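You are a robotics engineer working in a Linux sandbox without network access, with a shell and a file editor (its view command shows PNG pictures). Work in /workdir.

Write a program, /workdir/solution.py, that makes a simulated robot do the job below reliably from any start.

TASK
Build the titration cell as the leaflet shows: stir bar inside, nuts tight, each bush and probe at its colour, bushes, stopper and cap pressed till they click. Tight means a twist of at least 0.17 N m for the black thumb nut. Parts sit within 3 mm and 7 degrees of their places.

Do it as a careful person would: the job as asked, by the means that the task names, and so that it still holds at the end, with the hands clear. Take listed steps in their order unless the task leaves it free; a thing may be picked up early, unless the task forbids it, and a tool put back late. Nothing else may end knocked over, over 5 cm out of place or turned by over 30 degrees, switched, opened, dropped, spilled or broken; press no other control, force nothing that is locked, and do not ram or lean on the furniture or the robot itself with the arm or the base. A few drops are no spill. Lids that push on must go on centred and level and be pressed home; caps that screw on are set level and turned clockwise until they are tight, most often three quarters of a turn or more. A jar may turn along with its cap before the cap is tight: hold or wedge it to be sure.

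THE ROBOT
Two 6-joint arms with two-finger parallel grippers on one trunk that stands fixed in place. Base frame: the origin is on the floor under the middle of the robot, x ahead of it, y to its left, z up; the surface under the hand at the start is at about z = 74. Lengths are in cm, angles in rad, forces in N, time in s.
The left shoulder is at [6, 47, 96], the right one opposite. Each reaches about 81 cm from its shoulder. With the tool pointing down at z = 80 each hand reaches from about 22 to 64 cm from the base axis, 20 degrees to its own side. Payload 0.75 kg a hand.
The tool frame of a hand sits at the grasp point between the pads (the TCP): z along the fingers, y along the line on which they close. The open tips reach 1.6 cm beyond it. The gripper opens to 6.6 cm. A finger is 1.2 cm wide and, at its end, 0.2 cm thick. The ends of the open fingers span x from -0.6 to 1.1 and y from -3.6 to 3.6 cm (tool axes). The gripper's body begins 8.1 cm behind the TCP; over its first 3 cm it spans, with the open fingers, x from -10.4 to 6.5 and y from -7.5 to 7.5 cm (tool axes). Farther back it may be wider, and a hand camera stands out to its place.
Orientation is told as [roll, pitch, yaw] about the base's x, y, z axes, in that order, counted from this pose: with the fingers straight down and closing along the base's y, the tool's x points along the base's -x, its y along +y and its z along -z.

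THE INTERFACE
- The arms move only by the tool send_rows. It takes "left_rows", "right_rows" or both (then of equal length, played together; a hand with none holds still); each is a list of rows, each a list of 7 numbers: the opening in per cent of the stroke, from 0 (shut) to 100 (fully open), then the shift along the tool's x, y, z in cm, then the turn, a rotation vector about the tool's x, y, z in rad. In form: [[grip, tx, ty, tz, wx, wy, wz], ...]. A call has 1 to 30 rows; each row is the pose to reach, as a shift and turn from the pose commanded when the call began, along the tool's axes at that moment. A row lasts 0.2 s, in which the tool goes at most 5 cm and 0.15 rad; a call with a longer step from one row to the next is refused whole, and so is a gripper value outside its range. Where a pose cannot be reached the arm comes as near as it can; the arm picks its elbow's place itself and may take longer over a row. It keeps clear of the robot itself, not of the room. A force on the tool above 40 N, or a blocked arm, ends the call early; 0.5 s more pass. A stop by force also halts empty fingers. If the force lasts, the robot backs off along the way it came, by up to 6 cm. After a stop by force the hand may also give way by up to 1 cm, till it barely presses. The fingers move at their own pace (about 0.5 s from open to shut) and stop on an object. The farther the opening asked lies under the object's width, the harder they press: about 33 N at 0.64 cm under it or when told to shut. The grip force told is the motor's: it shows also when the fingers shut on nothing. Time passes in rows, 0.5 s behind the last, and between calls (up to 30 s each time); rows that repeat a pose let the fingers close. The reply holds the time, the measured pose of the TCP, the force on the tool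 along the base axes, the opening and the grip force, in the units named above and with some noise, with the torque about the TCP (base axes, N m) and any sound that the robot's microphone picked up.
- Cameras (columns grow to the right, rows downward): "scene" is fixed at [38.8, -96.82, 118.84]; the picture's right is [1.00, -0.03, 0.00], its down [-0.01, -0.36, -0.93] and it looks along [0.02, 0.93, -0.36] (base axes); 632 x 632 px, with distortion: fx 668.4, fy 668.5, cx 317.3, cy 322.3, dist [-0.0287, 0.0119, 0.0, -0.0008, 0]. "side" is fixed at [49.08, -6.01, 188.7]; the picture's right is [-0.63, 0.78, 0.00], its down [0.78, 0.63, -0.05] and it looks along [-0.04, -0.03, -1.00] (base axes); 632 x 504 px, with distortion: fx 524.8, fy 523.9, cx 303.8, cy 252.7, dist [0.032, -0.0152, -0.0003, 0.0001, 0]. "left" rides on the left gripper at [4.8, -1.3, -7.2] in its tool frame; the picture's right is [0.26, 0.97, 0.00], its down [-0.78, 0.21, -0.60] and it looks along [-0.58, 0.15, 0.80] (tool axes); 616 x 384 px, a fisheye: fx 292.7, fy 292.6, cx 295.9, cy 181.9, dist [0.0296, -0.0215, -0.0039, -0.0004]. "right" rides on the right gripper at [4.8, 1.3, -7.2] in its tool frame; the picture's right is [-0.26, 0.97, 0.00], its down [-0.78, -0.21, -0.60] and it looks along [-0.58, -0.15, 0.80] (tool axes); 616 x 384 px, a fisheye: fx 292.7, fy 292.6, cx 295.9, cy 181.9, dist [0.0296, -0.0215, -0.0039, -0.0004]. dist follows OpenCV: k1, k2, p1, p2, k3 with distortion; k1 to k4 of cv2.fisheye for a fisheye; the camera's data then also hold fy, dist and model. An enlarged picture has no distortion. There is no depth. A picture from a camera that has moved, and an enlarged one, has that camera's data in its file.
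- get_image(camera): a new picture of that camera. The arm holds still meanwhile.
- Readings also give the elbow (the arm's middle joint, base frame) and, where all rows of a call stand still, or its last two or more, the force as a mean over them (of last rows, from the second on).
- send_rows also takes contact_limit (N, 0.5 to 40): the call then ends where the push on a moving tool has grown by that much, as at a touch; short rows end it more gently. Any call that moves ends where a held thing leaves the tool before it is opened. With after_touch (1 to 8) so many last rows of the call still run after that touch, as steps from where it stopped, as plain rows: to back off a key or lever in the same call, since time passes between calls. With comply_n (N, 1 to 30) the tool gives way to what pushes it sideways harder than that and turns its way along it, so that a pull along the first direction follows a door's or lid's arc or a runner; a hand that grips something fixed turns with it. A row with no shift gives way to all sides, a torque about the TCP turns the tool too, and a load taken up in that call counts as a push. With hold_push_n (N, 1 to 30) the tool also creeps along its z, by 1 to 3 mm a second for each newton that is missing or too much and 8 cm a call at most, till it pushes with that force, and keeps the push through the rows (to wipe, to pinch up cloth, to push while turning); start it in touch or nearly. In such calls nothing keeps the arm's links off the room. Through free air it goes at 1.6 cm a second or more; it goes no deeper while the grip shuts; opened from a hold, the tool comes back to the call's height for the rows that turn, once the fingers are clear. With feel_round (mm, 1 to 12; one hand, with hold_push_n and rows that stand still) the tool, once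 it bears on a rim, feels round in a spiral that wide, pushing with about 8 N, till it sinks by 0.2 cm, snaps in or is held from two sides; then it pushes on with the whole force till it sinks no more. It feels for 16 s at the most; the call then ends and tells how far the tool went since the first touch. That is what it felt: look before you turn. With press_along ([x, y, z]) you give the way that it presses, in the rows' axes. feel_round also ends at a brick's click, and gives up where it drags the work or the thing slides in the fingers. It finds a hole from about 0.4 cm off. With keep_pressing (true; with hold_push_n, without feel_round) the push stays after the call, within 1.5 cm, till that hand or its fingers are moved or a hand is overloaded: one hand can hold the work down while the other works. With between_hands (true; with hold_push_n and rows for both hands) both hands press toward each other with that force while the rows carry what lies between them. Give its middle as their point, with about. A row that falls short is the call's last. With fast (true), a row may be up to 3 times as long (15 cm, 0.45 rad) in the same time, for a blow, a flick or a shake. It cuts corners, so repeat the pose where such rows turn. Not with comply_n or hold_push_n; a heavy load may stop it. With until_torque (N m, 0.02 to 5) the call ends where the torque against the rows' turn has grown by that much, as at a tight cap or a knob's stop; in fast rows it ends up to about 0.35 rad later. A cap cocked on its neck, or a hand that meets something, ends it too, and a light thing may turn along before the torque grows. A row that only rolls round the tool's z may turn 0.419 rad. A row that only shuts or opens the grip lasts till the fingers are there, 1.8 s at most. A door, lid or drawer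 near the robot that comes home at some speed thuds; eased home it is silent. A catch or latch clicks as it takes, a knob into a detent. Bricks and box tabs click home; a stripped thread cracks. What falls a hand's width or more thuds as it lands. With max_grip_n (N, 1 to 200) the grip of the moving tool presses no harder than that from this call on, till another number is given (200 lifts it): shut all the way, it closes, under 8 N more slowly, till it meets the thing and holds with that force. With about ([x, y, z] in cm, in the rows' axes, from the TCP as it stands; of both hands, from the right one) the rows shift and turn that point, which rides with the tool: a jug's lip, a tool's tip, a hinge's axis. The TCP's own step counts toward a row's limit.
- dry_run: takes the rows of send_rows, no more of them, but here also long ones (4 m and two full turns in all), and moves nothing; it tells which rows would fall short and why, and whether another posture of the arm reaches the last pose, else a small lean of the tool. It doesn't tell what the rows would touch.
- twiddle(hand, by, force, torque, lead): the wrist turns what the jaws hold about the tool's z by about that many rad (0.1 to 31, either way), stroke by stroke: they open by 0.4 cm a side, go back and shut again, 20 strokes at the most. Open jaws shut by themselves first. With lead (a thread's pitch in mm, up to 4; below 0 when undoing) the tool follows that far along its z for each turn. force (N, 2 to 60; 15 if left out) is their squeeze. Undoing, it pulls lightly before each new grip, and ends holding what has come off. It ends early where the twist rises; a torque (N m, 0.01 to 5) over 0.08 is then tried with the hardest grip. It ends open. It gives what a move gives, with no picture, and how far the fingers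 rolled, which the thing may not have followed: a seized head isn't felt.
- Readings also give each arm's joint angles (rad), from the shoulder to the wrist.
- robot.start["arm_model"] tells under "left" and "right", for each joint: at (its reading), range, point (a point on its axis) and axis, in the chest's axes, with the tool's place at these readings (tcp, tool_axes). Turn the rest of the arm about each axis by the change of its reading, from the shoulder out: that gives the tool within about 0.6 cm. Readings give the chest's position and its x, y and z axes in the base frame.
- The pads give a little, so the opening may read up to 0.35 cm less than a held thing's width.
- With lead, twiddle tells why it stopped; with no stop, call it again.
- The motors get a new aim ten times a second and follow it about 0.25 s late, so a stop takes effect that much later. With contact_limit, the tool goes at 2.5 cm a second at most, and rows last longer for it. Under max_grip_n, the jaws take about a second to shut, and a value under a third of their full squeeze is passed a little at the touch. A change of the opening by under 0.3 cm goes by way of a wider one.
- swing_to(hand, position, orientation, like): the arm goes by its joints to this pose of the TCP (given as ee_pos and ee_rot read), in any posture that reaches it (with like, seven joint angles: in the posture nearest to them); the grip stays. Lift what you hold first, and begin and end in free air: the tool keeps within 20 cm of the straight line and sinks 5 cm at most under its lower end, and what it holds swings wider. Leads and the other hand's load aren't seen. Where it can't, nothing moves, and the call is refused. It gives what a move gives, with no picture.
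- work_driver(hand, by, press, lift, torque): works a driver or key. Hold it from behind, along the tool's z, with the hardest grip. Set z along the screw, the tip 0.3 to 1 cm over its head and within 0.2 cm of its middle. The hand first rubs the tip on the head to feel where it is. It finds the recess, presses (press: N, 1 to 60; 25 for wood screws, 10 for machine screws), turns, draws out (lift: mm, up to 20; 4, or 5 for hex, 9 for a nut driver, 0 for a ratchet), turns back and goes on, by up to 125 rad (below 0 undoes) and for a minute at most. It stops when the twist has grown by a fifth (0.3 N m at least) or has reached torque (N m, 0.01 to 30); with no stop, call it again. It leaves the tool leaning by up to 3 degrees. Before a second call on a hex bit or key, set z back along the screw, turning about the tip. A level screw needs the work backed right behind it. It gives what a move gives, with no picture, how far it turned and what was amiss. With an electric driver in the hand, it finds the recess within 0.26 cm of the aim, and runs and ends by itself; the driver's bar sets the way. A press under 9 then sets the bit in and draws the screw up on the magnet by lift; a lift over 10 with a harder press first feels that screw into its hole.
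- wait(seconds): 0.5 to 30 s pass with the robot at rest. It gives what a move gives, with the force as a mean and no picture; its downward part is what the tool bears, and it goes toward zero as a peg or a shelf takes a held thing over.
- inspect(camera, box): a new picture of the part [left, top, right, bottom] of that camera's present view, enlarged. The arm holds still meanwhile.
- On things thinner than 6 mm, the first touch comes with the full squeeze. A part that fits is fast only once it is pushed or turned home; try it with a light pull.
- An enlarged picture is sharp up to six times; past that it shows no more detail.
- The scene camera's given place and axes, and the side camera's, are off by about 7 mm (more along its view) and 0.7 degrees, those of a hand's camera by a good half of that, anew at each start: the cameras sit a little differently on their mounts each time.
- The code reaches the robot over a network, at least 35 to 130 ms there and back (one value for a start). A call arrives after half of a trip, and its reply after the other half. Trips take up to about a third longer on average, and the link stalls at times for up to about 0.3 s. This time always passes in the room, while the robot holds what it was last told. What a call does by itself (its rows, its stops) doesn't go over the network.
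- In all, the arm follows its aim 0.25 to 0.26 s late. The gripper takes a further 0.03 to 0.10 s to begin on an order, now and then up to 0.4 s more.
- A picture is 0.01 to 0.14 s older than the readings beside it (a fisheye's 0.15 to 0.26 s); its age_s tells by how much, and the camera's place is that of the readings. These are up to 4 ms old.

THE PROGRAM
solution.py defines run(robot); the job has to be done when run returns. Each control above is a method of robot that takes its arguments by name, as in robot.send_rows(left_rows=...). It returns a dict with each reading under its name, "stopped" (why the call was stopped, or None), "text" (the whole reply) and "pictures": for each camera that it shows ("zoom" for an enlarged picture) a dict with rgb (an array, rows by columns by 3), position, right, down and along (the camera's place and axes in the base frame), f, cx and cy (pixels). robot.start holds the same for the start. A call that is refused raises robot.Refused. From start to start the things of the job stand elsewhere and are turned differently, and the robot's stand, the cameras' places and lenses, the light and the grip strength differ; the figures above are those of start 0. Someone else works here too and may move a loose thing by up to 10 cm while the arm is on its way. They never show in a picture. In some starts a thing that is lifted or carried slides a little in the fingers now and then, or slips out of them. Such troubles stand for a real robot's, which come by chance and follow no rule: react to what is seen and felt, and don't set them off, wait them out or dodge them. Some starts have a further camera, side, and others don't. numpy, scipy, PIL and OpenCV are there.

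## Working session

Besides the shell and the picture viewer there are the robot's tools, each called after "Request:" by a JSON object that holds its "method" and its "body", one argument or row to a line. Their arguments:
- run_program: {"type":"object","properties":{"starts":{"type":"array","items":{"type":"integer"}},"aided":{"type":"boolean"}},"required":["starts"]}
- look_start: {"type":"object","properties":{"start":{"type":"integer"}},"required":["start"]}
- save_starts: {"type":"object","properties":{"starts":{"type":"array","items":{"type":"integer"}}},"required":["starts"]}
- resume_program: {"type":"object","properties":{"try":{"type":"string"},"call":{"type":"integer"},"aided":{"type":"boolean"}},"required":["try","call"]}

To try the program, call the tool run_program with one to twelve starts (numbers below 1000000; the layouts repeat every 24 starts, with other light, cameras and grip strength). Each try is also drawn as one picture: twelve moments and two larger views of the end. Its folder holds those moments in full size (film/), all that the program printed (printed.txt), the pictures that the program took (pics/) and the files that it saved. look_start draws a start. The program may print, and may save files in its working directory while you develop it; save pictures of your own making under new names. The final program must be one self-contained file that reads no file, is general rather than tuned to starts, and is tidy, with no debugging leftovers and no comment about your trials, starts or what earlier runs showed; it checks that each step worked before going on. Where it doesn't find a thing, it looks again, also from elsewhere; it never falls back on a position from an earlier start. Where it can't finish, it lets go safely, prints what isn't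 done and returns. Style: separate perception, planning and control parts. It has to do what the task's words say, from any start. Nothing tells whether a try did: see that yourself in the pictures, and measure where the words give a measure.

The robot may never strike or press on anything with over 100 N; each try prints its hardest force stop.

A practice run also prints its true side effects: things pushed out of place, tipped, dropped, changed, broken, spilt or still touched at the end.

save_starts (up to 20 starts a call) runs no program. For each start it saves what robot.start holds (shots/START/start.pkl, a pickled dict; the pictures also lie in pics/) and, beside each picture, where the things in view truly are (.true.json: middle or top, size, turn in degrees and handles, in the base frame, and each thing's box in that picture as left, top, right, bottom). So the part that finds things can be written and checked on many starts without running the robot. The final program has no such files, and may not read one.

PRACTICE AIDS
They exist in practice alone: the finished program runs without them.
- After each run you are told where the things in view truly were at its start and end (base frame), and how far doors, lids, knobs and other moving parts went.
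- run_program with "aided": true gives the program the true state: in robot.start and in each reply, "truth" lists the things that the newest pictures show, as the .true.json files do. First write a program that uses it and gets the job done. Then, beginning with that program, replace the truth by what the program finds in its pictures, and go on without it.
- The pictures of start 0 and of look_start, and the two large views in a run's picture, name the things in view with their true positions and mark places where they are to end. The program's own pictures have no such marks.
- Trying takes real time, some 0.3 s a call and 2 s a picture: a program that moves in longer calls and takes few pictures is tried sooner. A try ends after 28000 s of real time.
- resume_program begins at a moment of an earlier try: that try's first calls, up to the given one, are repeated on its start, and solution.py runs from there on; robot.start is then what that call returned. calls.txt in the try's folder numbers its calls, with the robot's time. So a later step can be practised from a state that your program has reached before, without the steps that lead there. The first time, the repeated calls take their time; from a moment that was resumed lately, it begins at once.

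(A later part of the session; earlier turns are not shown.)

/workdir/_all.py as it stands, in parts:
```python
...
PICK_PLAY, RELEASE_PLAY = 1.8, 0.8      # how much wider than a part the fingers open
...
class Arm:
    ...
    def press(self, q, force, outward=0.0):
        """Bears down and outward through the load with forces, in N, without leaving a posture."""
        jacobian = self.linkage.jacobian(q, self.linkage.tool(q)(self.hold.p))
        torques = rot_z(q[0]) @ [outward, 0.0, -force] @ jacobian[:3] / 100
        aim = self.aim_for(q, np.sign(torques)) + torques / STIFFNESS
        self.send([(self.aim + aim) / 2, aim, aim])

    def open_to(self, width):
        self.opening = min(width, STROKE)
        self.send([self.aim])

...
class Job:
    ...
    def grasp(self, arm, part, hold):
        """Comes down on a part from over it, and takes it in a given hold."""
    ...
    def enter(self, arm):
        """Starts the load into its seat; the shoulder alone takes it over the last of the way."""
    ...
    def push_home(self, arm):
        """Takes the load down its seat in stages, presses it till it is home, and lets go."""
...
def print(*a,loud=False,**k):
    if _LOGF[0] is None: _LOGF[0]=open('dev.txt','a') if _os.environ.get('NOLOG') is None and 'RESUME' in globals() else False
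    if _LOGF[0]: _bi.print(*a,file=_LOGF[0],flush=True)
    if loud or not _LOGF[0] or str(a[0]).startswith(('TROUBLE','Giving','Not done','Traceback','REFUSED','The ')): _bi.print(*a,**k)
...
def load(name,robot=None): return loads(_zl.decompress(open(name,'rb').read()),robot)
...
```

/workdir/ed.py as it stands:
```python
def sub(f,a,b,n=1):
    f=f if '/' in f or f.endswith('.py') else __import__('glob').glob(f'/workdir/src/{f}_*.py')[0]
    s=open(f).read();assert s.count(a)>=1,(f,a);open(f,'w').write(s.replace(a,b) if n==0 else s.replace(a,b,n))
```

```bash
cd /workdir && cat t44.py; python3 lg.py 027_start1; grep -n "HEARD" runs/027_start1/dev.txt | tail -12
```

```text
import pickle,sys,numpy as np
L=pickle.load(open(f'runs/{sys.argv[1]}/log.pkl','rb'));a,b=int(sys.argv[2]),int(sys.argv[3])
last={}
for e in L:
    if a-3<=e['n']<=b and 'r' in e:
        r=e['r'];t=r.get('truth') or []
        s={''.join(w[0] for w in x['name'].split()):(*x['centre'],x['tilt'],*x['foot_top_z']) for x in t if x['centre'][2]>83 and 'nut' not in x['name']}
        ch=[f"{k}{v}" for k,v in s.items() if v!=last.get(k)];last.update(s)
        if e['n']<a: continue
        side=list(e['kw'])[0][:-5] if e['name']=='send_rows' else 'right'
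        print(e['n'],e['name'][:4],'/'.join(w for w in e['where'] if w not in('send','__call__','track')),r.get(side+'_ft_force'),r.get(side+'_gripper_width'),r.get('heard') or '',' '.join(ch).replace(', ',' '))
## 027_start1
cell 0.78 [56.88 -5.45 74. ] [58] | sb L20+R35 | sb R35 matches [(0.63, (0.78), array([58.6, -4.2, 78.3])), (0.6, (0.5), array([51.8, -1.1, 77.9]))] found stir bar (array([58.64, -4.18, 78.33]), 1.57) [105] | l L48 [138] | ltn L42 at z0.61 T0 friction left [0.11 0.02 0. 0.06 0. 0.13] twists [0.1 0.15 0.15 0.17 0.27 0.23] twists [0.15 0.17 0.27 0.23 0.16 0.32] [343] | rtn L20+R28 | rtn R28 at z0.50 T0 friction right [0.04 0. 0. 0.03 0.07 0.06] twists [0.02 0.06 0.07 0.09 0.11 0.08] twists [0.1 0.12 0.1 0.11 0.11 0.24] twists [0.14 0.12 0.13 0.18 0.11 0.23] twists [0.17 0.12 0.09 0.18 0.12 0.21] twists [0.12 0.21 0.12 0.2 0.14 0.25] [532] | ob L48 R! R! S [561] | bb L20+R42 | bb R42 S [616] | gb R42 S [646] | yb R35 S [671] | rb R20 S [693] | s R35 S [720] | op R42 [748] | bp R42 g41:0.39 [783] | gp R35 [812] | yp R35 [839] | rp R28 pop@859 at z0.00 T-1 at z0.01 T-1 at z0.01 T-1 at z0.02 T-1 [937] | c R42 pop@963 S S [971] Not done: the red probe was not heard to click end 974 t=1599 21:06:54
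67:  HEARD 556 snap send_rows ['push_home', 'press', 'send', '__call__']
81:  HEARD 611 snap send_rows ['push_home', 'press', 'send', '__call__']
92:  HEARD 641 snap send_rows ['push_home', 'press', 'send', '__call__']
103:  HEARD 666 snap send_rows ['push_home', 'press', 'send', '__call__']
114:  HEARD 688 snap send_rows ['push_home', 'press', 'send', '__call__']
125:  HEARD 715 snap send_rows ['push_home', 'press', 'send', '__call__']
194:  HEARD 859 pop send_rows ['glide', 'track', 'send', '__call__']
256:  HEARD 963 pop send_rows ['push_home', 'press', 'send', '__call__']
258:  HEARD 964 snap send_rows ['push_home', 'press', 'send', '__call__']
261:  HEARD 966 snap send_rows ['push_home', 'press', 'send', '__call__']
```

```bash
cd /workdir && python3 t44.py 027_start1 848 880 | cut -c1-260; sed -n 180,215p runs/027_start1/dev.txt | cut -c1-200
```

```text
848 send pick/glide [2.1, 2.0, -7.6] 1.26  rdt(62.6 -26.0 86.4 1 81.8 91.0)
849 send travel/cross [-0.2, -0.4, -6.8] 1.26  rdt(62.6 -26.0 96.9 0 92.3 101.5)
850 swin reach/travel/cross/swing [-16.4, -14.0, -5.2] 1.26  rdt(54.7 -6.4 96.5 0 91.9 101.1)
851 send travel/cross [2.4, 2.9, 5.1] 1.26  rdt(55.3 -6.9 92.0 0 87.4 96.6)
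852 insp gauge/gauge/look_at_seat/zoom None None  
853 insp gauge/gauge/look_at_seat/zoom None None  
854 send enter/glide [-15.1, -13.1, -3.0] 1.26  rdt(55.5 -7.1 90.7 1 86.1 95.3)
855 send enter/settle [7.1, 5.4, -4.0] 1.26  rdt(55.5 -7.0 91.2 1 86.6 95.8)
856 send deliver/enter [-3.9, -3.2, 1.7] 1.26  rdt(55.5 -7.0 90.7 1 86.0 95.3)
857 send enter/glide [2.7, 3.3, 4.3] 1.26  rdt(55.5 -7.0 89.8 1 85.2 94.4)
858 send push_home/glide [2.1, 1.6, 4.7] 1.26  rdt(55.5 -7.0 88.3 1 83.7 92.9)
859 send push_home/glide [1.6, 2.3, 3.7] 1.26 pop rdt(55.5 -7.0 86.5 0 81.9 91.2) rpb(55.5 -7.0 85.1 0 84.0 86.2)
860 send push_home/glide [0.6, 0.5, 4.9] 1.26  rdt(55.4 -6.9 85.0 1 80.4 89.6)
861 send deliver/push_home/press [-7.6, -6.5, 3.9] 1.26  rdt(55.4 -7.0 85.0 1 80.4 89.6) rpb(55.4 -7.0 85.1 0 84.0 86.2)
862 send deliver/push_home/press [10.7, 10.1, 10.4] 1.26  rdt(55.4 -7.0 85.0 0 80.4 89.6)
863 send deliver/push_home/press [5.2, 3.7, 12.2] 1.26  
864 send deliver/push_home/press [-0.4, -1.7, 9.4] 1.26  
865 send deliver/push_home/press [-0.6, -0.1, 14.9] 1.26  rdt(55.5 -6.9 85.0 0 80.4 89.6)
866 send deliver/push_home/press [7.0, 4.9, 12.1] 1.26  rdt(55.4 -7.0 85.0 1 80.4 89.7)
867 send deliver/push_home/press [0.0, 0.6, 15.1] 1.26  rdt(55.5 -7.0 85.0 2 80.4 89.7) rpb(55.4 -7.0 85.1 1 84.0 86.3)
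868 send deliver/push_home/press [4.8, 4.1, 15.0] 1.26  rdt(55.4 -7.0 85.0 0 80.4 89.6) rpb(55.4 -7.0 85.1 0 84.0 86.2)
869 send deliver/push_home/press [2.1, 1.9, 14.3] 1.26  rdt(55.4 -7.0 85.0 1 80.4 89.7)
870 send deliver/push_home/press [-12.6, -11.0, 14.8] 1.26  rdt(55.4 -7.0 85.0 0 80.4 89.6)
871 send push_home/release/press [-10.2, -7.6, 2.4] 1.26  rdt(55.4 -7.0 85.0 1 80.4 89.6)
872 send push_home/release/open_to [-3.5, -3.2, -0.7] 2.17  rdt(55.5 -7.0 85.0 0 80.4 89.6)
873 send release/glide [1.9, 1.8, -7.4] 2.17  
874 insp gauge/gauge/look_at_seat/zoom None None  
875 insp gauge/gauge/look_at_seat/zoom None None  
876 send fit/secure/open_to [4.3, 3.7, -5.8] 2.17  
877 send grasp/glide [0.7, 0.7, 3.1] 2.17  
878 send grasp/settle [-1.2, -1.4, -0.6] 2.17  
879 send grasp/settle [8.7, 7.8, 1.7] 2.17  
880 send grasp/settle [0.7, 0.5, -1.6] 2.17  
  enter h 3.22 [ 0.04 -0.02  0.21 -0.3   0.  ] F [2.1 1.2 4. ] T [-0.29  0.21  0.03] w 1.25
  enter h 1.49 [ 0.08  0.02  0.18 -0.35  0.  ] F [3.1 2.5 3.8] T [-0.2   0.16  0.03] w 1.25
  enter h 0.06 [-0.02  0.01  0.11 -0.19  0.  ] F [1.8 0.9 6.2] T [-0.24  0.18 -0.01] w 1.25
  enter h 0.05 [-0.06 -0.02  0.02  0.04  0.  ] F [6.6 4.2 8.7] T [-0.14  0.4  -0.02] w 1.25
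  gauge#48 yellow probe [0.96 0.81 0.8  0.81]
  at [ 0.05 -0.   -0.   -0.   -0.  ] True 0
[839] t=1363 cpu=129 yellow probe
leg red probe [('right', 28, np.float64(3.6))]
  spot#49 red probe 0.97
   grip 1.26 [ 0.018 -0.129 -0.022  0.012  0.005  0.003]
  gauge#50 red probe [0.95 0.79 0.75 0.83]
  enter h 5.70 [ 0.02  0.05 -0.34 -0.39  1.78] F [-3.9 -3.2  1.7] T [0.   0.08 0.01] w 1.26
  enter h 4.84 [ 0.02  0.02  0.15 -0.15 -0.09] F [2.7 3.3 4.3] T [-0.25  0.16 -0.01] w 1.26
  enter h 3.32 [-0.01  0.01  0.03 -0.14 -0.07] F [2.1 1.6 4.7] T [-0.27  0.21  0.01] w 1.26
  HEARD 859 pop send_rows ['glide', 'track', 'send', '__call__']
  enter h 1.58 [-0.07  0.01  0.19  0.05 -0.04] F [1.6 2.3 3.7] T [-0.13  0.33 -0.01] w 1.26
  enter h 0.09 [ 0.06 -0.02  0.06 -0.18  0.01] F [0.6 0.5 4.9] T [-0.27  0.18 -0.01] w 1.26
  enter h 0.10 [ 0.05 -0.01  0.1  -0.15  0.  ] F [-7.6 -6.5  3.9] T [ 0.25 -0.25  0.01] w 1.26
  enter h 0.09 [ 0.05  0.    0.09 -0.11 -0.01] F [10.7 10.1 10.4] T [-0.21  0.11 -0.03] w 1.26
  enter h 0.09 [ 0.03 -0.    0.08 -0.05 -0.01] F [ 5.2  3.7 12.2] T [-0.08  0.04 -0.02] w 1.26
  enter h 0.08 [ 0.21  0.14  0.31 -0.53 -0.16] F [-0.4 -1.7  9.4] T [ 0.41 -0.36  0.03] w 1.26
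  enter h 0.05 [ 0.03 -0.03 -0.07 -0.22 -0.03] F [-0.6 -0.1 14.9] T [-0.32  0.45 -0.01] w 1.26
  enter h 0.06 [ 0.23  0.18  0.49 -0.57 -0.12] F [ 7.   4.9 12.1] T [ 0.47 -0.37 -0.04] w 1.26
  enter h 0.02 [-0.11 -0.13 -0.48  0.3  -0.02] F [ 0.   0.6 15.1] T [-0.46  0.36  0.01] w 1.26
  enter h 0.01 [ 0.01 -0.   -0.12  0.1  -0.04] F [ 4.8  4.1 15. ] T [ 0.26 -0.41  0.02] w 1.26
  enter h 0.03 [ 0.2   0.16  0.26 -0.31 -0.11] F [ 2.1  1.9 14.3] T [ 0.38 -0.4  -0.03] w 1.26
  enter h -0.02 [ 0.04  0.01 -0.01 -0.22 -0.05] F [-12.6 -11.   14.8] T [-0.25  0.08 -0.01] w 1.26
  gauge#51 red probe [0.86 0.8  0.79 0.8 ]
  at [ 0.05 -0.03  0.   -0.   -0.01] True -1
   grip 1.25 [-0.061 -0.005  0.158  0.002 -0.012 -0.001]
  enter h -0.02 [-0.03  0.03  0.12  0.19 -0.21] F [-2.9 -2.8  4.9] T [-0.04 -0.16  0.04] w 1.25
  enter h -0.01 [ 0.04  0.07  0.2  -0.06 -0.25] F [-9.7 -8.2  6.6] T [ 0.18 -0.38  0.01] w 1.25
  enter h -0.02 [ 0.04  0.07  0.17 -0.03 -0.25] F [-0.8 -0.3 13. ] T [ 0.19 -0.2   0.  ] w 1.25
  enter h -0.03 [ 0.08  0.07  0.08 -0.1  -0.31] F [12.9 10.1 12.7] T [ 0.04 -0.18  0.  ] w 1.25
  enter h -0.02 [-0.04 -0.03 -0.08  0.22 -0.08] F [-3.5 -1.7 11.2] T [-0.24  0.23  0.01] w 1.25
  enter h -0.01 [ 0.18  0.16  0.32 -0.18 -0.31] F [17.1 13.6 10.8] T [ 0.44 -0.34 -0.01] w 1.25
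```

```bash
cd /workdir && cat runs/*/dev.txt | grep HEARD | sed -E 's/^ *HEARD [0-9]+ //; s/ (send_rows|swing_to|wait|inspect|get_image).*//' | sort | uniq -c; grep -l pop runs/02[0-7]*/dev.txt; grep -h -B1 -A3 "HEARD.* pop" runs/02[0-7]*/dev.txt | cut -c1-130 | head -150
```

```text
    135 pop
      2 pop, pop
      1 pop, snap
    241 snap
      7 snap, pop
      1 snap, snap
runs/023_start0/dev.txt
runs/023_start3/dev.txt
runs/024_start9/dev.txt
runs/025_start1/dev.txt
runs/025_start11/dev.txt
runs/025_start8/dev.txt
runs/027_start1/dev.txt
runs/027_start10/dev.txt
runs/027_start12/dev.txt
runs/027_start13/dev.txt
runs/027_start14/dev.txt
runs/027_start15/dev.txt
runs/027_start6/dev.txt
runs/027_start7/dev.txt
  enter h 1.33 [-0.   -0.04  0.22 -0.31  0.  ] F [-5.  -4.7  3. ] T [-0.3   0.06 -0.02] w 1.45
  HEARD 313 pop send_rows ['glide', 'track', 'send', '__call__']
  enter h 0.07 [-0.15 -0.02  0.34  0.16  0.  ] F [1.5 1.6 4.1] T [-0.16  0.26 -0.03] w 1.45
  HEARD 314 snap send_rows ['push_home', 'press', 'send', '__call__']
  enter h 0.03 [-0.19 -0.09  0.29  0.58  0.  ] F [4.9 7.8 8.6] T [-0.1   0.38 -0.06] w 1.45
--
  enter h 0.65 [-0.04  0.01  0.12  0.08  0.  ] F [-0.5 -1.4  2.7] T [-0.06  0.21 -0.06] w 2.08
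  HEARD 479 pop send_rows ['glide', 'track', 'send', '__call__']
  enter h 0.38 [-0.09 -0.07 -0.22  0.16 -0.  ] F [4.4 5.7 7.7] T [-0.25  0.16  0.11] w 2.08
  HEARD 480 snap send_rows ['push_home', 'press', 'send', '__call__']
  enter h 0.38 [-0.1  -0.09 -0.19  0.28 -0.  ] F [-3.1 -5.6  6.6] T [ 0.22  0.   -0.04] w 2.08
--
  enter h 0.30 [-0.04 -0.07 -0.14  0.31 -0.  ] F [ 3.8  3.8 11.8] T [-0.16  0.35 -0.05] w 2.08
  HEARD 482 pop send_rows ['release', 'press', 'send', '__call__']
  HEARD 483 snap send_rows ['release', 'open_to', 'send', '__call__']
  gauge#41 cap [0.97 0.74 0.75 0.73]
  at [-0.01 -0.01  0.22  0.    0.01] False 0
   grip 2.08 [ 0.04   0.006  0.147 -0.004 -0.002  0.008]
  HEARD 490 pop send_rows ['push_home', 'press', 'send', '__call__']
  enter h 0.09 [-0.07 -0.02 -0.23 -0.1  -0.  ] F [4.  3.2 8.4] T [-0.26  0.27  0.01] w 2.08
  enter h 0.07 [-0.05 -0.03 -0.06  0.04 -0.  ] F [ 0.   0.7 10.9] T [-0.05  0.04  0.  ] w 2.08
  enter h 0.08 [ 0.01 -0.05  0.12  0.22 -0.  ] F [ 6.6  8.1 12.8] T [ 0.27 -0.27  0.02] w 2.08
--
  enter h 0.10 [ 0.19  0.16  0.69 -0.25  0.  ] F [-1.2 -1.4 21.3] T [ 0.38  0.01 -0.1 ] w 2.05
  HEARD 511 pop, pop send_rows ['release', 'open_to', 'send', '__call__']
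  gauge#43 cap [0.98 0.63 0.7  0.58]
  at [-0.01  0.    0.32 -0.01  0.01] False -3
TROUBLE the cap is not in its seat
--
  enter h 0.23 [-0.05  0.09  0.23  0.09  0.  ] F [0.2 0.6 9.4] T [0.11 0.08 0.02] w 2.08
  HEARD 541 pop send_rows ['push_home', 'press', 'send', '__call__']
  enter h 0.21 [-0.03  0.06  0.18  0.06  0.  ] F [-4.5  5.9  8. ] T [-0.29 -0.26 -0.02] w 2.08
  HEARD 542 snap send_rows ['push_home', 'press', 'send', '__call__']
  enter h 0.23 [-0.05  0.07  0.23  0.08  0.  ] F [ 1.4 -1.1 13.7] T [-0.26 -0.05 -0.02] w 2.08
  HEARD 543 pop send_rows ['push_home', 'press', 'send', '__call__']
  enter h 0.19 [ 0.01 -0.    0.17 -0.16  0.  ] F [ 3.3 -3.5 16.4] T [-0.22 -0.05 -0.05] w 2.08
  enter h 0.07 [ 0.14 -0.13 -0.16 -0.57  0.  ] F [ 1.3 -1.1 20. ] T [-0.24 -0.17 -0.08] w 2.09
  gauge#46 cap [0.95 0.68 0.72 0.61]
--
  enter h 0.22 [-0.03 -0.    0.21  0.17  0.  ] F [ 2.6 -2.8 13.8] T [-0.2  -0.1   0.02] w 2.09
  HEARD 559 pop send_rows ['push_home', 'press', 'send', '__call__']
  enter h 0.18 [ 0.04 -0.07  0.15 -0.16  0.  ] F [ 1.4 -1.7 19.2] T [-0.11 -0.24 -0.03] w 2.09
  enter h 0.03 [ 0.19 -0.22 -0.21 -0.65  0.  ] F [-1.2  1.3 19.5] T [-0.23 -0.2   0.01] w 2.1
  HEARD 561 snap send_rows ['release', 'press', 'send', '__call__']
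  HEARD 562 pop send_rows ['release', 'open_to', 'send', '__call__']
  gauge#47 cap [0.97 0.67 0.69 0.63]
  at [-0.06  0.07  0.24  0.01  0.02] False -3
   grip 2.1 [-0.056 -0.066  0.101 -0.006 -0.008 -0.002]
--
  enter h 0.18 [-0.03 -0.05  0.21 -0.04  0.  ] F [ 5.3 -5.9 19.9] T [ 0.05 -0.1   0.02] w 2.1
  HEARD 576 pop send_rows ['push_home', 'press', 'send', '__call__']
  enter h 0.07 [ 0.09 -0.14  0.04 -0.43  0.  ] F [ 2.8 -2.9 21.8] T [-0.08 -0.17 -0.01] w 2.1
  gauge#48 cap [0.96 0.73 0.74 0.73]
  at [-0.01  0.02  0.23  0.01  0.02] False -3
--
  enter h 0.27 [ 0.07 -0.05 -0.17 -0.08 -0.  ] F [ 2.8 -3.6  9.6] T [0.14 0.23 0.06] w 2.04
  HEARD 609 pop send_rows ['push_home', 'press', 'send', '__call__']
  enter h 0.24 [ 0.03 -0.05 -0.01 -0.14  0.  ] F [ 2.  -2.1 11.9] T [0.1  0.06 0.03] w 2.04
  enter h 0.20 [-0.01 -0.08  0.13 -0.08  0.  ] F [ 3.3 -2.2 14.4] T [-0.27  0.02 -0.02] w 2.05
  enter h 0.18 [ 0.05 -0.11  0.19 -0.23  0.  ] F [ 7.  -7.9 18.8] T [ 0.12  0.09 -0.02] w 2.05
--
  enter h 0.14 [ 0.14 -0.16  0.09 -0.38  0.  ] F [-0.5  1.7 17.3] T [-0.32 -0.11 -0.06] w 2.08
  HEARD 642 pop send_rows ['push_home', 'press', 'send', '__call__']
  enter h 0.10 [ 0.25 -0.27 -0.16 -0.72  0.  ] F [-1.   1.  21.5] T [-0.12 -0.19  0.  ] w 2.08
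  gauge#53 cap [0.97 0.71 0.73 0.68]
  at [-0.    0.02  0.33  0.    0.01] False -3
--
  enter h 0.23 [-0.    0.03  0.25  0.1   0.  ] F [-0.7  1.4  5.8] T [-0.08 -0.22 -0.04] w 2.09
  HEARD 671 pop send_rows ['push_home', 'press', 'send', '__call__']
  enter h 0.21 [ 0.03  0.01  0.21 -0.09  0.  ] F [-1.1  2.1  9.1] T [ 0.03 -0.09  0.  ] w 2.09
  enter h 0.22 [ 0.03  0.    0.17 -0.06  0.  ] F [ 3.2 -1.1 15.1] T [-0.26 -0.03  0.  ] w 2.09
  HEARD 673 snap send_rows ['push_home', 'press', 'send', '__call__']
  enter h 0.19 [ 0.06 -0.03  0.1  -0.15  0.  ] F [ 6.7 -7.  18.1] T [0.15 0.03 0.02] w 2.09
  HEARD 674 pop send_rows ['push_home', 'press', 'send', '__call__']
  enter h 0.06 [ 0.21 -0.21 -0.17 -0.82  0.  ] F [-6.   7.1 20.6] T [-0.25 -0.19 -0.01] w 2.09
  gauge#56 cap [0.95 0.68 0.67 0.7 ]
  at [-0.04 -0.04  0.34  0.    0.01] False -3
--
  enter h 0.14 [ 0.06 -0.05  0.27 -0.37  0.  ] F [ 2.3 -1.7 16.9] T [-0.21 -0.27 -0.02] w 2.09
  HEARD 687 pop send_rows ['push_home', 'press', 'send', '__call__']
  enter h 0.05 [ 0.22 -0.14  0.2  -1.07  0.  ] F [-3.9  4.8 20.5] T [-0.22 -0.24 -0.07] w 2.04
  gauge#57 cap [0.95 0.67 0.65 0.7 ]
  at [0.06 0.02 0.34 0.   0.01] False -3
--
  enter h 0.25 [ 0.04  0.09  0.04  0.12 -0.  ] F [ 10.5 -11.4   1.2] T [ 0.22  0.13 -0.03] w 2.09
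  HEARD 730 pop send_rows ['push_home', 'press', 'send', '__call__']
  enter h 0.23 [-0.01  0.09  0.34  0.09  0.  ] F [ 1.5 -1.6  1.5] T [-0.22 -0.1   0.  ] w 2.09
  HEARD 731 snap send_rows ['push_home', 'press', 'send', '__call__']
  enter h 0.22 [-0.03  0.1   0.38  0.15  0.  ] F [-3.4  3.5 11.3] T [-0.08 -0.07 -0.01] w 2.09
  HEARD 732 pop send_rows ['push_home', 'press', 'send', '__call__']
  enter h 0.21 [ 0.08  0.01  0.27 -0.15  0.  ] F [-1.8  2.5 12.5] T [-0.34 -0.11 -0.04] w 2.09
  enter h 0.18 [ 0.12 -0.09  0.09 -0.57  0.  ] F [-6.2  7.6 14.4] T [-0.18 -0.25 -0.03] w 2.09
  enter h 0.13 [ 0.12 -0.11  0.07 -0.6   0.  ] F [-1.6  2.5 19.9] T [-0.13 -0.14 -0.02] w 2.12
--
   grip 2.1 [ 0.046  0.004  0.05  -0.016 -0.011  0.001]
  HEARD 744 pop send_rows ['push_home', 'press', 'send', '__call__']
  enter h 0.15 [-0.26  0.16  0.51  0.31  0.  ] F [ 8.4 -8.3 10.7] T [0.15 0.27 0.03] w 2.1
  HEARD 745 pop, pop send_rows ['push_home', 'press', 'send', '__call__']
  enter h 0.06 [-0.12  0.11  0.33  0.15  0.  ] F [ 6.2 -6.6 11. ] T [0.16 0.19 0.03] w 2.1
  HEARD 746 snap send_rows ['push_home', 'press', 'send', '__call__']
  enter h 0.09 [-0.08  0.06  0.26  0.04  0.  ] F [ 1.6 -1.5 12.2] T [-0.2  -0.26 -0.04] w 2.1
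  HEARD 747 pop send_rows ['push_home', 'press', 'send', '__call__']
  enter h 0.06 [-0.03 -0.01  0.11 -0.12  0.  ] F [ 7.5 -7.6 17.6] T [-0.14 -0.12  0.  ] w 2.1
  HEARD 748 snap send_rows ['push_home', 'press', 'send', '__call__']
  enter h 0.00 [ 0.07 -0.1  -0.02 -0.41  0.  ] F [ 2.9 -1.4 21.1] T [-0.11 -0.13  0.  ] w 2.1
  HEARD 749 pop send_rows ['release', 'press', 'send', '__call__']
  gauge#62 cap [0.97 0.65 0.61 0.71]
  at [-0.04 -0.02  0.2   0.    0.01] False -5
   grip 2.08 [ 0.096  0.069 -0.122 -0.003  0.01   0.003]
--
  enter h 0.10 [-0.02  0.02  0.4   0.05  0.  ] F [ 3.4 -2.9 12.3] T [ 0.02 -0.12  0.01] w 2.06
  HEARD 795 pop send_rows ['push_home', 'press', 'send', '__call__']
  enter h 0.04 [ 0.1  -0.09  0.15 -0.35  0.  ] F [-0.8  1.3 14.8] T [-0.15 -0.26 -0.02] w 2.06
  enter h -0.01 [ 0.16 -0.12  0.12 -0.6   0.  ] F [ 3.9 -3.7 20.5] T [-0.11 -0.04  0.  ] w 2.09
  HEARD 797 snap send_rows ['release', 'press', 'send', '__call__']
  HEARD 798 pop send_rows ['release', 'open_to', 'send', '__call__']
  gauge#66 cap [0.97 0.68 0.69 0.67]
  at [0.01 0.01 0.22 0.01 0.01] False -5
   grip 2.05 [-0.058  0.021 -0.157 -0.     0.     0.004]
--
  enter h 0.12 [-0.05  0.02  0.4  -0.04  0.  ] F [ 2.3 -3.1 11.1] T [-0.14 -0.23  0.02] w 2.05
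  HEARD 807 pop send_rows ['push_home', 'press', 'send', '__call__']
  enter h 0.06 [ 0.01 -0.06  0.15 -0.22  0.  ] F [ 2.5 -1.9 15.9] T [-0.28 -0.11 -0.01] w 2.09
  enter h -0.00 [ 0.09 -0.11  0.02 -0.45  0.  ] F [ 3.2 -4.1 19.3] T [-0.05 -0.17  0.01] w 2.1
  HEARD 809 snap send_rows ['release', 'press', 'send', '__call__']
--
   grip 2.07 [-0.027  0.01  -0.019  0.001 -0.01   0.005]
  HEARD 817 pop send_rows ['push_home', 'press', 'send', '__call__']
  enter h 0.12 [-0.2   0.11  0.47  0.26  0.  ] F [ 8.2 -8.6  9.9] T [0.17 0.32 0.05] w 2.07
  enter h 0.12 [-0.17  0.09  0.5   0.25  0.  ] F [ 6.1 -5.4 11.4] T [0.1  0.23 0.05] w 2.07
  enter h 0.10 [-0.07  0.03  0.37 -0.02  0.  ] F [-0.8  0.7 11.7] T [-0.39 -0.18 -0.03] w 2.07
--
  enter h 0.16 [-0.05  0.05  0.15  0.06  0.  ] F [ 1.2 -2.5  7.4] T [0.31 0.18 0.03] w 2.08
  HEARD 849 pop send_rows ['push_home', 'press', 'send', '__call__']
  enter h 0.13 [-0.04  0.04  0.12  0.04  0.  ] F [ 1.4 -1.4  9.3] T [0.04 0.1  0.03] w 2.08
  enter h 0.12 [-0.04  0.03  0.25 -0.01  0.  ] F [-2.1  1.7 12.1] T [-0.13 -0.24 -0.01] w 2.08
  enter h 0.08 [ 0.06 -0.05  0.14 -0.12  0.  ] F [ 6.8 -5.8 17. ] T [-0.14  0.    0.  ] w 2.08
--
  enter h 4.83 [ 0.21  0.16  0.32 -0.31 -0.  ] F [ 1.3 -0.1  5.8] T [-0.42  0.2   0.03] w 1.37
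  HEARD 333 pop send_rows ['glide', 'track', 'send', '__call__']
  enter h 3.30 [ 0.2   0.1  -0.01 -0.28 -0.  ] F [0.7 0.7 4.9] T [-0.21  0.08  0.02] w 1.37
  enter h 1.68 [ 0.19  0.15  0.17 -0.21 -0.  ] F [1.3 2.2 4.4] T [-0.25  0.12  0.04] w 1.37
  enter h 0.19 [ 0.07  0.06  0.09 -0.14 -0.  ] F [0.9 2.3 5.3] T [-0.26  0.11  0.03] w 1.37
--
  enter h 0.34 [-0.06 -0.03 -0.17  0.31  0.  ] F [ 1.6  2.  10.3] T [ 0.04  0.11 -0.04] w 2.06
  HEARD 464 snap, pop send_rows ['push_home', 'press', 'send', '__call__']
  enter h 0.22 [ 0.    0.04  0.08  0.07 -0.  ] F [ 0.7  2.1 12.5] T [-0.02 -0.08 -0.02] w 2.06
  enter h 0.16 [ 0.04  0.12 -0.   -0.31  0.  ] F [ 4.3  2.3 16.8] T [ 0.25 -0.11  0.  ] w 2.06
  enter h -0.21 [ 0.26  0.26  0.59 -0.8  -0.  ] F [ 3.   4.  20.9] T [-0.03 -0.07  0.01] w 2.08
--
```

```bash
cd /workdir && cat > t46.py <<'E'
import pickle,sys,glob,re
for run in sorted(sum((glob.glob(f'runs/{p}_*') for p in sys.argv[1:]),[])):
    try: L=pickle.load(open(run+'/log.pkl','rb'))
    except Exception: continue
    out=[];cur=''
    for e in L:
        if 'r' not in e: continue
        h=str(e['r'].get('heard') or '').replace('snap','S').replace('pop','P').replace(', ','')
        w=e['where']
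        if 'press' in w and 'release' not in w: cur+=f'({h})' if len(h)>1 else h or '.'
        elif 'release' in w:
            if h: cur+='r'+h
            if 'glide' in w: out.append(cur);cur=''
        elif h: cur+='<'+h+'>'
    print(run[5:],' '.join(x or '-' for x in out))
E
python3 t46.py 026 027
```

```text
026_start1 
026_start10 
026_start12 
026_start13 
026_start14 
026_start15 
026_start6 
026_start7 
027_start1 - - . . - . S - S S S S S . . ... . <P>.......... .......... .......... .......... .PS.S
027_start10 - . . . S - S S .S S S . . . ... . . ..(SP).......rS
027_start12 - ... . . S S S S S <S>. . . . . . PS...SrP ....S
027_start13 - . . . S S S S S <S>. . . ... . . P(SS)
027_start14 - - . . . S S .S .S S <S>. . . . . . .(PS).SrP <S>.
027_start15 - . . . S S S S S <S>. . ... . . . PS.......S
027_start6 - . . . S - S S S S S . . . . . ..(SP).S
027_start7 - . . . S S <S>. S S S . . . . . .PSSrPrS
```

```bash
cd /workdir && cat > /tmp/e.py <<'E'
from ed import sub
sub('h','''# Forces in N, downward and outward: rising, and then rocking to free what jams.
PRESSING = [(0.5, 0), (3, 0), (6, 0), (6, -3), (6, 3), (6, -6), (6, 6), (10, 0), (10, -4), (10, 4)]
''','''# Forces in N, downward and outward. A firm press through a probe can pop its bush; light ones
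# click it in again.
TOUCH = (0.5, 0)
LIGHT_PRESSES = [TOUCH, (3, 0), (0.5, -2), (3, 0), (0.5, 2), (3, 0)]
FIRM_PRESSES = [TOUCH, (3, 0), (6, 0), *LIGHT_PRESSES, (10, 0), *LIGHT_PRESSES]
FURTHER_ROUNDS = [LIGHT_PRESSES, FIRM_PRESSES] * 2 + [LIGHT_PRESSES] * 4
''')
sub('h','arm.press(arm.q, *PRESSING[0])','arm.press(arm.q, *TOUCH)')
sub('h','''            self.enter(arm)
            self.push_home(arm)
''','''            self.enter(arm)
            self.push_home(arm, FIRM_PRESSES)
''')
sub('h','''        for presses_left in reversed(range(4)):
''','''        for presses in [*FURTHER_ROUNDS, None]:
''')
sub('h','self.latches_due or not presses_left):','self.latches_due or not presses):')
sub('h','''            if presses_left:
                arm.open_to(part.kind.width + RELEASE_PLAY)
                self.grasp(arm, part, leg.hold)
                self.push_home(arm)
''','''            if presses:
                presses = presses if part.is_down else FIRM_PRESSES
                arm.open_to(part.kind.width + RELEASE_PLAY)
                self.grasp(arm, part, leg.hold)
                self.push_home(arm, presses)
''')
sub('h','def push_home(self, arm):','def push_home(self, arm, presses):')
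sub('h','for force, outward in PRESSING:','for force, outward in presses:')
E
python3 /tmp/e.py; python3 lg.py 027_start6 027_start7 027_start10 027_start14
```

```text
## 027_start6
cell 0.89 [47.99 -9.33 74. ] [59] | sb R10 matches [(0.64, (0.75), array([48.6, -9.5, 78.3])), (0.52, (0.68), array([ 43. , -18.8, 77.9]))] found stir bar (array([48.6 , -9.52, 78.33]), 1.57) [84] | l L42 [114] | ltn R28 at z0.63 T0 friction right [0.03 0. 0. 0.03 0.05 0.08] twists [0.16 0.33 0.27] [261] | rtn L20+R28 s10:0.00 !! the right thumb nut is not where it was matches [(0.94, (0.87), array([32.1, 14. , 75. ])), (0.79, (0.86), array([31.9, 14.3, 75.2])), (0.82, (0.86), array([32.3, 13.8, 74.5]))] found right thumb nut (array([32.11, 14.03, 74.75]), 0.0) | rtn R35 at z0.50 T0 friction right [0. 0. 0. 0. 0. 0.] twists [0.11 0.1 0.12 0.13 0.12 0.11] twists [0.14 0.15 0.2 0.12 0.17 0.18] twists [0.14 0.12 0.18 0.22 0.2 0.23] twists [0.08 0.15 0.2 0.22 0.24 0.25] [417] | ob R35 S [455] | bb L20+R28 | bb R28 S [510] | gb R20 S [536] | yb R28 S [570] | rb R20 S [592] | s R10 S [618] | op R28 [645] | bp R28 !! the blue probe does not go into its seat [687] | gp R28 [715] | yp R28 [742] | rp R28 [771] | c R42 snap, pop@796 S [803] end 806 t=1365 21:06:29
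## 027_start7
cell 0.88 [49.21 -0.53 74. ] [59] | sb R20 matches [(0.49, (0.84), array([48.2, 0.1, 78.3]))] found stir bar (array([48.19, 0.07, 78.33]), 1.57) [85] | l L28 [113] | ltn L20 at z0.61 T0 friction left [0.01 0.01 0.01 0.05 0.04 0. ] twists [0.14 0.21 0.33 0.19 0.17 0.25] [225] | rtn L42 at z0.51 T0 friction right [0.01 0.01 0. 0. 0.04 0.02] twists [0.19 0.14 0.16 0.17 0.19 0.17] twists [0.21 0.16 0.22 0.22 0.25 0.24] [343] | ob L20 S [374] | bb L42 S [400] | gb R42 S [431] | yb L28 S [462] | rb R20 S [488] | s L35 S [534] | op R35 [567] | bp R35 !! the blue probe has missed its seat [620] | gp R28 [649] | yp R28 [676] | rp R28 [707] | c R35 pop@735 S S pop@738 S [742] end 745 t=1295 21:06:28
## 027_start10
cell 0.86 [ 48.3 -11.52 74. ] [59] | sb R10 matches [(0.61, (0.57), array([49.5, -9.7, 78.3])), (0.48, (0.64), array([ 43.5, -19.3, 77.9]))] found stir bar (array([49.46, -9.73, 78.33]), 1.57) [85] | l L48 [116] | ltn R28 at z0.62 T0 friction right [0. 0. 0. 0.01 0. 0.05] twists [0.26 0.21 0.11 0.11 0.25] [248] | rtn R42 at z0.49 T0 friction right [0.02 0. 0. 0. 0.01 0.03] twists [0.1 0.14 0.18 0.16 0.2 0.15] twists [0.06 0.23 0.19 0.24 0.19 0.21] twists [0.19 0.24 0.19 0.21 0.13 0.24] [372] | ob R28 S [410] | bb L20+R28 | bb R28 S [467] | gb R10 S [493] | yb R28 S [527] | rb R28 S [556] | s R20 S [580] | op R28 [611] | bp R28 g38:0.65 !! the blue probe has missed its seat !! the blue probe does not go into its seat !! the blue probe does not go into its seat [682] | gp R28 at z0.19 F0 at z0.11 T0 [726] | yp R28 [755] | rp R28 [784] | c R28 s54:0.00 !! the cap is not where it was matches [(0.98, (0.91), array([ 38.7, -46.8, 74.9])), (0.75, (0.93), array([ 38.5, -46.8, 75.1])), (0.95, (0.93), array([ 38.6, -46.8, 74.4]))] found cap (array([ 38.66, -46.79, 74.65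]), 0.0) | c R42 R! R! R! R! R! snap, pop@827 S [839] end 842 t=1363 21:06:57
## 027_start14
cell 0.89 [ 53.21 -10.83 74. ] [59] | sb R10 matches [(0.81, (0.77), array([ 67.8, -19.7, 74.5])), (0.53, (0.72), array([69.4, 3.1, 74.5])), (0.74, (0.54), array([ 53.9, -10.5, 78.3]))] found stir bar (array([ 53.91, -10.48, 78.33]), 1.57) [85] | l L35+L54 | l L54 R! R! R! !! the lid does not go into its seat [151] | ltn R28 at z0.66 T0 friction right [0.08 0.02 0. 0.05 0.09 0.1 ] twists [0.08 0.13 0.16 0.23 0.37] [310] | rtn R28 !! the right thumb nut does not go into its seat !! the right thumb nut does not go into its seat !! the right thumb nut does not go into its seat g16:0.68 at z0.51 T0 friction right [0. 0.03 0.01 0. 0.03 0.03] twists [0.2 0.17 0.23 0.21 0.19 0.22] twists [0.1 0.22 0.22 0.22 0.17 0.07] twists [0.07 0.18 0.2 0.23 0.24 0.28] [475] | ob R20 S [503] | bb R48 S [540] | gb R35 S [569] | yb R28 S [593] | rb R20 S [616] | s R35 S [641] | op R28 [672] | bp R28 [704] | gp R28 [729] | yp R28 [758] | rp R28 g52:0.66 [787] | c R35 g54:0.67 pop, snap@806 S pop@809 | c R28 S g56:0.57 [829] end 832 t=1367 21:06:28
```

```bash
cd /workdir && for r in 6 7 10; do echo "== $r"; awk '/leg blue probe/,/\] t=.* blue probe/' runs/027_start$r/dev.txt | cut -c1-140; done
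```

```text
== 6
leg blue probe [('right', 28, np.float64(3.6))]
  spot#38 blue probe 0.96
   grip 1.39 [-0.022 -0.041 -0.102  0.004  0.002 -0.001]
  gauge#39 blue probe [0.73 0.82 0.78 0.84]
  enter h 6.24 [ 0.05  0.09 -0.47 -0.49 -0.  ] F [-6.9 -4.7  3.8] T [-0.35  0.22  0.  ] w 1.39
  enter h 6.24 [-0.43 -0.22 -0.74  0.92 -0.  ] F [ 3.8  3.2 12.3] T [-0.21  0.45 -0.04] w 1.39
  enter h 6.24 [-0.69 -0.46 -1.32  1.64 -0.  ] F [ 3.5  2.6 12.7] T [-0.22  0.1   0.01] w 1.39
TROUBLE the blue probe does not go into its seat
  gauge#40 blue probe [0.91 0.83 0.82 0.83]
  enter h 6.01 [ 0.03 -0.03  0.33 -0.04  0.  ] F [-3.7 -2.8  2.2] T [-0.13  0.25 -0.02] w 1.39
  enter h 5.38 [-0.   -0.07  0.07  0.08  0.  ] F [2.1 1.1 4.4] T [-0.28  0.15  0.03] w 1.39
  enter h 4.86 [ 0.04 -0.01  0.08 -0.03  0.  ] F [3.1 1.4 5.3] T [-0.24  0.15  0.06] w 1.39
  enter h 3.23 [ 0.02  0.02  0.06 -0.06  0.  ] F [1.7 1.5 4.8] T [-0.28  0.14  0.05] w 1.39
  enter h 1.58 [ 0.    0.07  0.12 -0.02  0.  ] F [0.5 1.1 4.1] T [-0.23  0.09  0.05] w 1.39
  enter h 0.08 [-0.06  0.01  0.08 -0.01  0.  ] F [2.8 1.1 3.9] T [-0.28  0.17  0.04] w 1.39
  enter h 0.03 [-0.07 -0.    0.01  0.03  0.  ] F [3.2 2.8 5.9] T [ 0.04 -0.01 -0.03] w 1.39
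  gauge#41 blue probe [0.87 0.83 0.81 0.84]
  at [ 0.02  0.03 -0.01  0.   -0.  ] True 0
[687] t=1166 cpu=121 blue probe
== 7
leg blue probe [('right', 35, np.float64(3.7))]
  spot#36 blue probe 0.91
   grip 1.38 [-0.026  0.061 -0.047 -0.006  0.002 -0.003]
  gauge#37 blue probe [0.74 0.83 0.8  0.84]
  enter h 6.18 [ 0.07 -0.03  0.1   0.23  0.  ] F [-4.9 -5.7  2.5] T [ 0.01 -0.03  0.  ] w 1.38
  enter h 5.49 [-0.06 -0.07  0.05  0.23 -0.  ] F [2.4 3.7 5.1] T [-0.19  0.03 -0.03] w 1.38
  enter h 5.01 [-0.15 -0.08 -0.02  0.28 -0.  ] F [2.7 3.3 4.8] T [-0.14  0.07 -0.03] w 1.38
  enter h 4.87 [-0.62 -0.47 -1.42  1.6  -0.  ] F [ 3.6  3.7 13.8] T [-0.41  0.19 -0.05] w 1.38
  gauge#38 blue probe [0.91 0.84 0.83 0.85]
TROUBLE the blue probe has missed its seat
  gauge#39 blue probe [0.93 0.83 0.78 0.85]
  enter h 5.90 [ 0.1   0.09  0.02 -0.54  0.  ] F [-13.  -14.2  -2.5] T [ 0.14 -0.06  0.02] w 1.38
  enter h 5.55 [-0.05  0.04  0.04  0.04  0.  ] F [ 4.7  4.6 -3.9] T [ 0.27 -0.13 -0.01] w 1.38
  enter h 4.71 [ 0.02  0.04  0.2  -0.3   0.  ] F [1.2 2.1 4.8] T [-0.19  0.25 -0.02] w 1.38
  enter h 3.18 [ 0.01  0.05  0.18 -0.01  0.  ] F [ 9.3 11.9  1.4] T [-0.23  0.21 -0.02] w 1.38
  enter h 1.44 [ 0.02  0.03  0.03 -0.15  0.  ] F [3.7 3.1 4.8] T [-0.21  0.18 -0.05] w 1.38
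  enter h 0.04 [-0.03  0.07  0.2  -0.03  0.  ] F [-1.8 -2.3  6. ] T [-0.17  0.26 -0.01] w 1.38
  enter h 0.03 [-0.04  0.03 -0.07 -0.21 -0.  ] F [-0.5 -1.   6.4] T [-0.3   0.1  -0.03] w 1.38
  gauge#40 blue probe [0.87 0.84 0.81 0.85]
  at [ 0.06  0.02 -0.    0.   -0.  ] True 0
[620] t=1078 cpu=117 blue probe
== 10
leg blue probe [('right', 28, np.float64(3.6))]
  spot#37 blue probe 0.88
   grip 1.35 [ 0.145  0.123 -0.123 -0.009  0.015  0.   ]
  gauge#38 blue probe [0.65 0.85 0.8  0.88]
  enter h 6.17 [-0.07 -0.07 -0.48  0.68 -0.  ] F [1.1 0.9 3.9] T [-0.11  0.24 -0.09] w 1.35
  enter h 5.96 [-0.21 -0.21 -0.44  0.54 -0.  ] F [-7.5 -7.4  0.8] T [ 0.15 -0.34  0.06] w 1.35
  enter h 4.91 [-0.11  0.15  0.2   0.5   0.  ] F [0.9 0.4 3.9] T [-0.01  0.06 -0.04] w 1.37
  enter h 4.80 [-0.52 -0.34 -1.21  1.55 -0.  ] F [ 0.9 -0.6 12.5] T [ 0.08 -0.04  0.01] w 1.37
  gauge#39 blue probe [0.91 0.87 0.86 0.88]
TROUBLE the blue probe has missed its seat
  gauge#40 blue probe [0.72 0.86 0.83 0.87]
  enter h 6.19 [-0.07 -0.11 -0.52 -0.49 -0.  ] F [1.9 0.4 3.9] T [-0.09  0.26 -0.01] w 1.37
  enter h 6.16 [-0.14 -0.1  -0.36  0.83 -0.  ] F [11.7  8.8  4. ] T [-0.14  0.36  0.  ] w 1.37
  enter h 6.17 [-0.59 -0.46 -1.33  1.66 -0.  ] F [ 3.1  2.4 15. ] T [-0.37  0.21 -0.02] w 1.37
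TROUBLE the blue probe does not go into its seat
  gauge#41 blue probe [0.72 0.86 0.83 0.88]
  enter h 6.23 [-0.11  0.    0.63  0.94  0.  ] F [-10.7 -10.   -0.7] T [ 0.08 -0.25 -0.01] w 1.37
  enter h 6.15 [-0.47 -0.31 -0.59  1.26 -0.  ] F [ 9.5  8.1 14. ] T [-0.35  0.19 -0.02] w 1.37
  enter h 6.12 [-0.64 -0.46 -1.2   1.7  -0.  ] F [10.9  9.4 16.3] T [-0.28  0.09 -0.02] w 1.37
TROUBLE the blue probe does not go into its seat
  gauge#42 blue probe [0.9  0.85 0.81 0.87]
  enter h 6.07 [-0.04  0.02  0.19  0.13  0.  ] F [-4.4 -4.2  1.1] T [-0.13  0.15 -0.01] w 1.37
  enter h 5.18 [ 0.09  0.06  0.43 -0.37  0.  ] F [2.  1.6 4. ] T [-0.25  0.16  0.04] w 1.37
  enter h 3.41 [ 0.09  0.05  0.24 -0.2   0.  ] F [1.1 1.4 4.5] T [-0.18  0.14 -0.08] w 1.37
  enter h 1.60 [ 0.07  0.05  0.08 -0.01  0.  ] F [2.4 1.8 3.3] T [-0.16  0.18  0.01] w 1.37
  enter h 0.09 [ 0.06  0.02  0.01 -0.06 -0.  ] F [0.6 1.3 4. ] T [-0.18  0.21  0.03] w 1.37
  enter h 0.04 [ 0.03 -0.01 -0.11 -0.1  -0.  ] F [0.8 1.7 7.6] T [-0.27  0.19  0.01] w 1.37
  gauge#43 blue probe [0.92 0.87 0.86 0.87]
  at [ 0.01  0.05 -0.01  0.   -0.  ] True 0
[682] t=1106 cpu=116 blue probe
```

```bash
cd /workdir && awk '/leg lid/,/\] t=.* lid/' runs/027_start14/dev.txt | cut -c1-140;  awk '/leg right thumb/,/friction/' runs/027_start14/dev.txt | cut -c1-140
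```

```text
leg lid [('left', 35, np.float64(4.3)), ('left', 54, np.float64(6.5))]
  spot#2 lid 0.99
   grip 1.69 [ 0.032 -0.016  0.001 -0.001  0.004 -0.001]
leg lid [('left', 54, np.float64(6.5))]
  spot#3 lid 0.99
   grip 1.73 [-0.202 -0.029  0.    -0.006 -0.007  0.002]
REFUSED swing_to it found no way there; nothing moved
REFUSED swing_to it found no way there; nothing moved
REFUSED swing_to it found no way there; nothing moved
  gauge#4 lid [0.95 0.84 0.86]
  enter h 2.05 [-0.11  0.13  0.46 -0.37 -0.44] F [-18.7  23.    4.5] T [-0.37 -0.15 -0.14] w 1.73
  enter h 1.95 [-0.1   0.12  0.84  0.01 -0.32] F [ 6.4 -9.   4. ] T [-0.06  0.3   0.18] w 1.73
  enter h 1.90 [-0.15  0.15  1.05 -0.05 -0.6 ] F [-17.3  21.3  14.6] T [-0.14  0.35  0.02] w 1.73
TROUBLE the lid does not go into its seat
  gauge#5 lid [0.93 0.85 0.87]
  enter h 2.05 [ 0.04 -0.06  0.45  0.62  0.36] F [-1.5  3.1  1.6] T [-0.05  0.11  0.  ] w 1.73
  enter h 1.37 [ 0.01  0.1   0.56 -0.43 -0.27] F [-14.1  18.1   0.2] T [-0.15 -0.22 -0.09] w 1.73
  enter h 0.08 [-0.04  0.08  0.12  0.1  -0.  ] F [-2.3  3.5  4.1] T [0.3  0.32 0.17] w 1.73
  enter h 0.07 [-0.04  0.04  0.02 -0.06 -0.06] F [-4.2  6.5  4.7] T [-0.26 -0.51 -0.13] w 1.73
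  gauge#6 lid [0.99 0.81 0.78]
  at [ 0.01 -0.04  0.04  0.   -0.  ] True 0
[151] t=274 cpu=44 lid
leg right thumb nut [('right', 28, np.float64(3.6))]
  spot#12 right thumb nut 0.88
   grip 2.32 [ 0.205 -0.089  0.04  -0.     0.012  0.003]
  gauge#13 right thumb nut [0.87 0.88 0.83 0.94]
  enter h 1.10 [-0.09 -0.09 -0.13  0.34 -0.  ] F [-4.4 -4.   1.7] T [ 0.08 -0.33  0.05] w 2.32
  enter h 1.03 [-0.14 -0.04 -0.17  0.6  -0.  ] F [-1.6 -1.  11.4] T [-0.1   0.18  0.01] w 2.32
  enter h 0.90 [-0.25 -0.06 -0.48  0.93 -0.  ] F [-3.6 -3.6 15. ] T [-0.17  0.47 -0.01] w 2.32
TROUBLE the right thumb nut does not go into its seat
  gauge#14 right thumb nut [0.88 0.88 0.84 0.94]
  enter h 1.04 [-0.02  0.    0.13 -0.06 -0.  ] F [-11.2  -7.7   2.1] T [ 0.2  -0.22  0.01] w 2.32
  enter h 0.97 [-0.09  0.03 -0.15  0.12  0.  ] F [-0.3 -0.9 11.8] T [-0.36  0.42  0.01] w 2.32
  enter h 0.89 [-0.24 -0.01 -0.52  0.8  -0.  ] F [-3.4 -2.7 15.6] T [-0.25  0.52 -0.05] w 2.32
TROUBLE the right thumb nut does not go into its seat
  gauge#15 right thumb nut [0.93 0.9  0.88 0.94]
  enter h 1.10 [-0.08 -0.05 -0.15  0.35 -0.  ] F [-2.1 -0.7  3.2] T [ 0.1  -0.24  0.04] w 2.32
  enter h 1.01 [-0.16 -0.04 -0.4   0.7  -0.  ] F [-1.5 -0.9 13. ] T [-0.31  0.43  0.  ] w 2.32
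  enter h 0.84 [-0.35 -0.11 -0.65  1.24 -0.  ] F [-4.9 -2.8 14.8] T [-0.26  0.49 -0.05] w 2.3
TROUBLE the right thumb nut does not go into its seat
  gauge#16 right thumb nut [0.68 0.91 0.88 0.95]
  enter h 0.95 [-0.07  0.01  0.27  0.25 -0.  ] F [-1.4 -1.7  4.3] T [-0.07  0.19 -0.02] w 2.3
  enter h 0.86 [-0.12  0.03 -0.23  0.65 -0.  ] F [-2.8 -1.3 10.8] T [-0.29  0.36  0.06] w 2.3
  enter h 0.73 [-0.31  0.01 -0.3   1.25 -0.  ] F [-11.7  -7.8  13.2] T [-0.13  0.32 -0.08] w 2.3
  enter h 0.51 [-0.06  0.13 -0.31  0.1   0.  ] F [1.3 1.3 2.5] T [ 0.12 -0.38  0.01] w 2.3
  gauge#17 right thumb nut [0.88 0.91 0.84 0.97]
  at [ 0.01 -0.12  0.51  0.01 -0.01] True 0
  gauge#18 right thumb nut [0.93 0.9  0.87 0.95]
  friction right [0.   0.03 0.01 0.   0.03 0.03]
```

```bash
cd /workdir && cat cat.py; python3 cat.py 027_start7 1 37 38 39
```

```text
import sys,cv2,numpy as np
run=sys.argv[1];s=float(sys.argv[2])
ims=[cv2.imread(f'/workdir/runs/{run}/dbg_{int(k):03d}.jpg') for k in sys.argv[3:]]
W=max(i.shape[1] for i in ims)
im=np.vstack([np.pad(i,((0,0),(0,W-i.shape[1]),(0,0))) for i in ims])
cv2.imwrite('/workdir/v/a.png',cv2.resize(im,None,fx=s,fy=s,interpolation=cv2.INTER_AREA))
```

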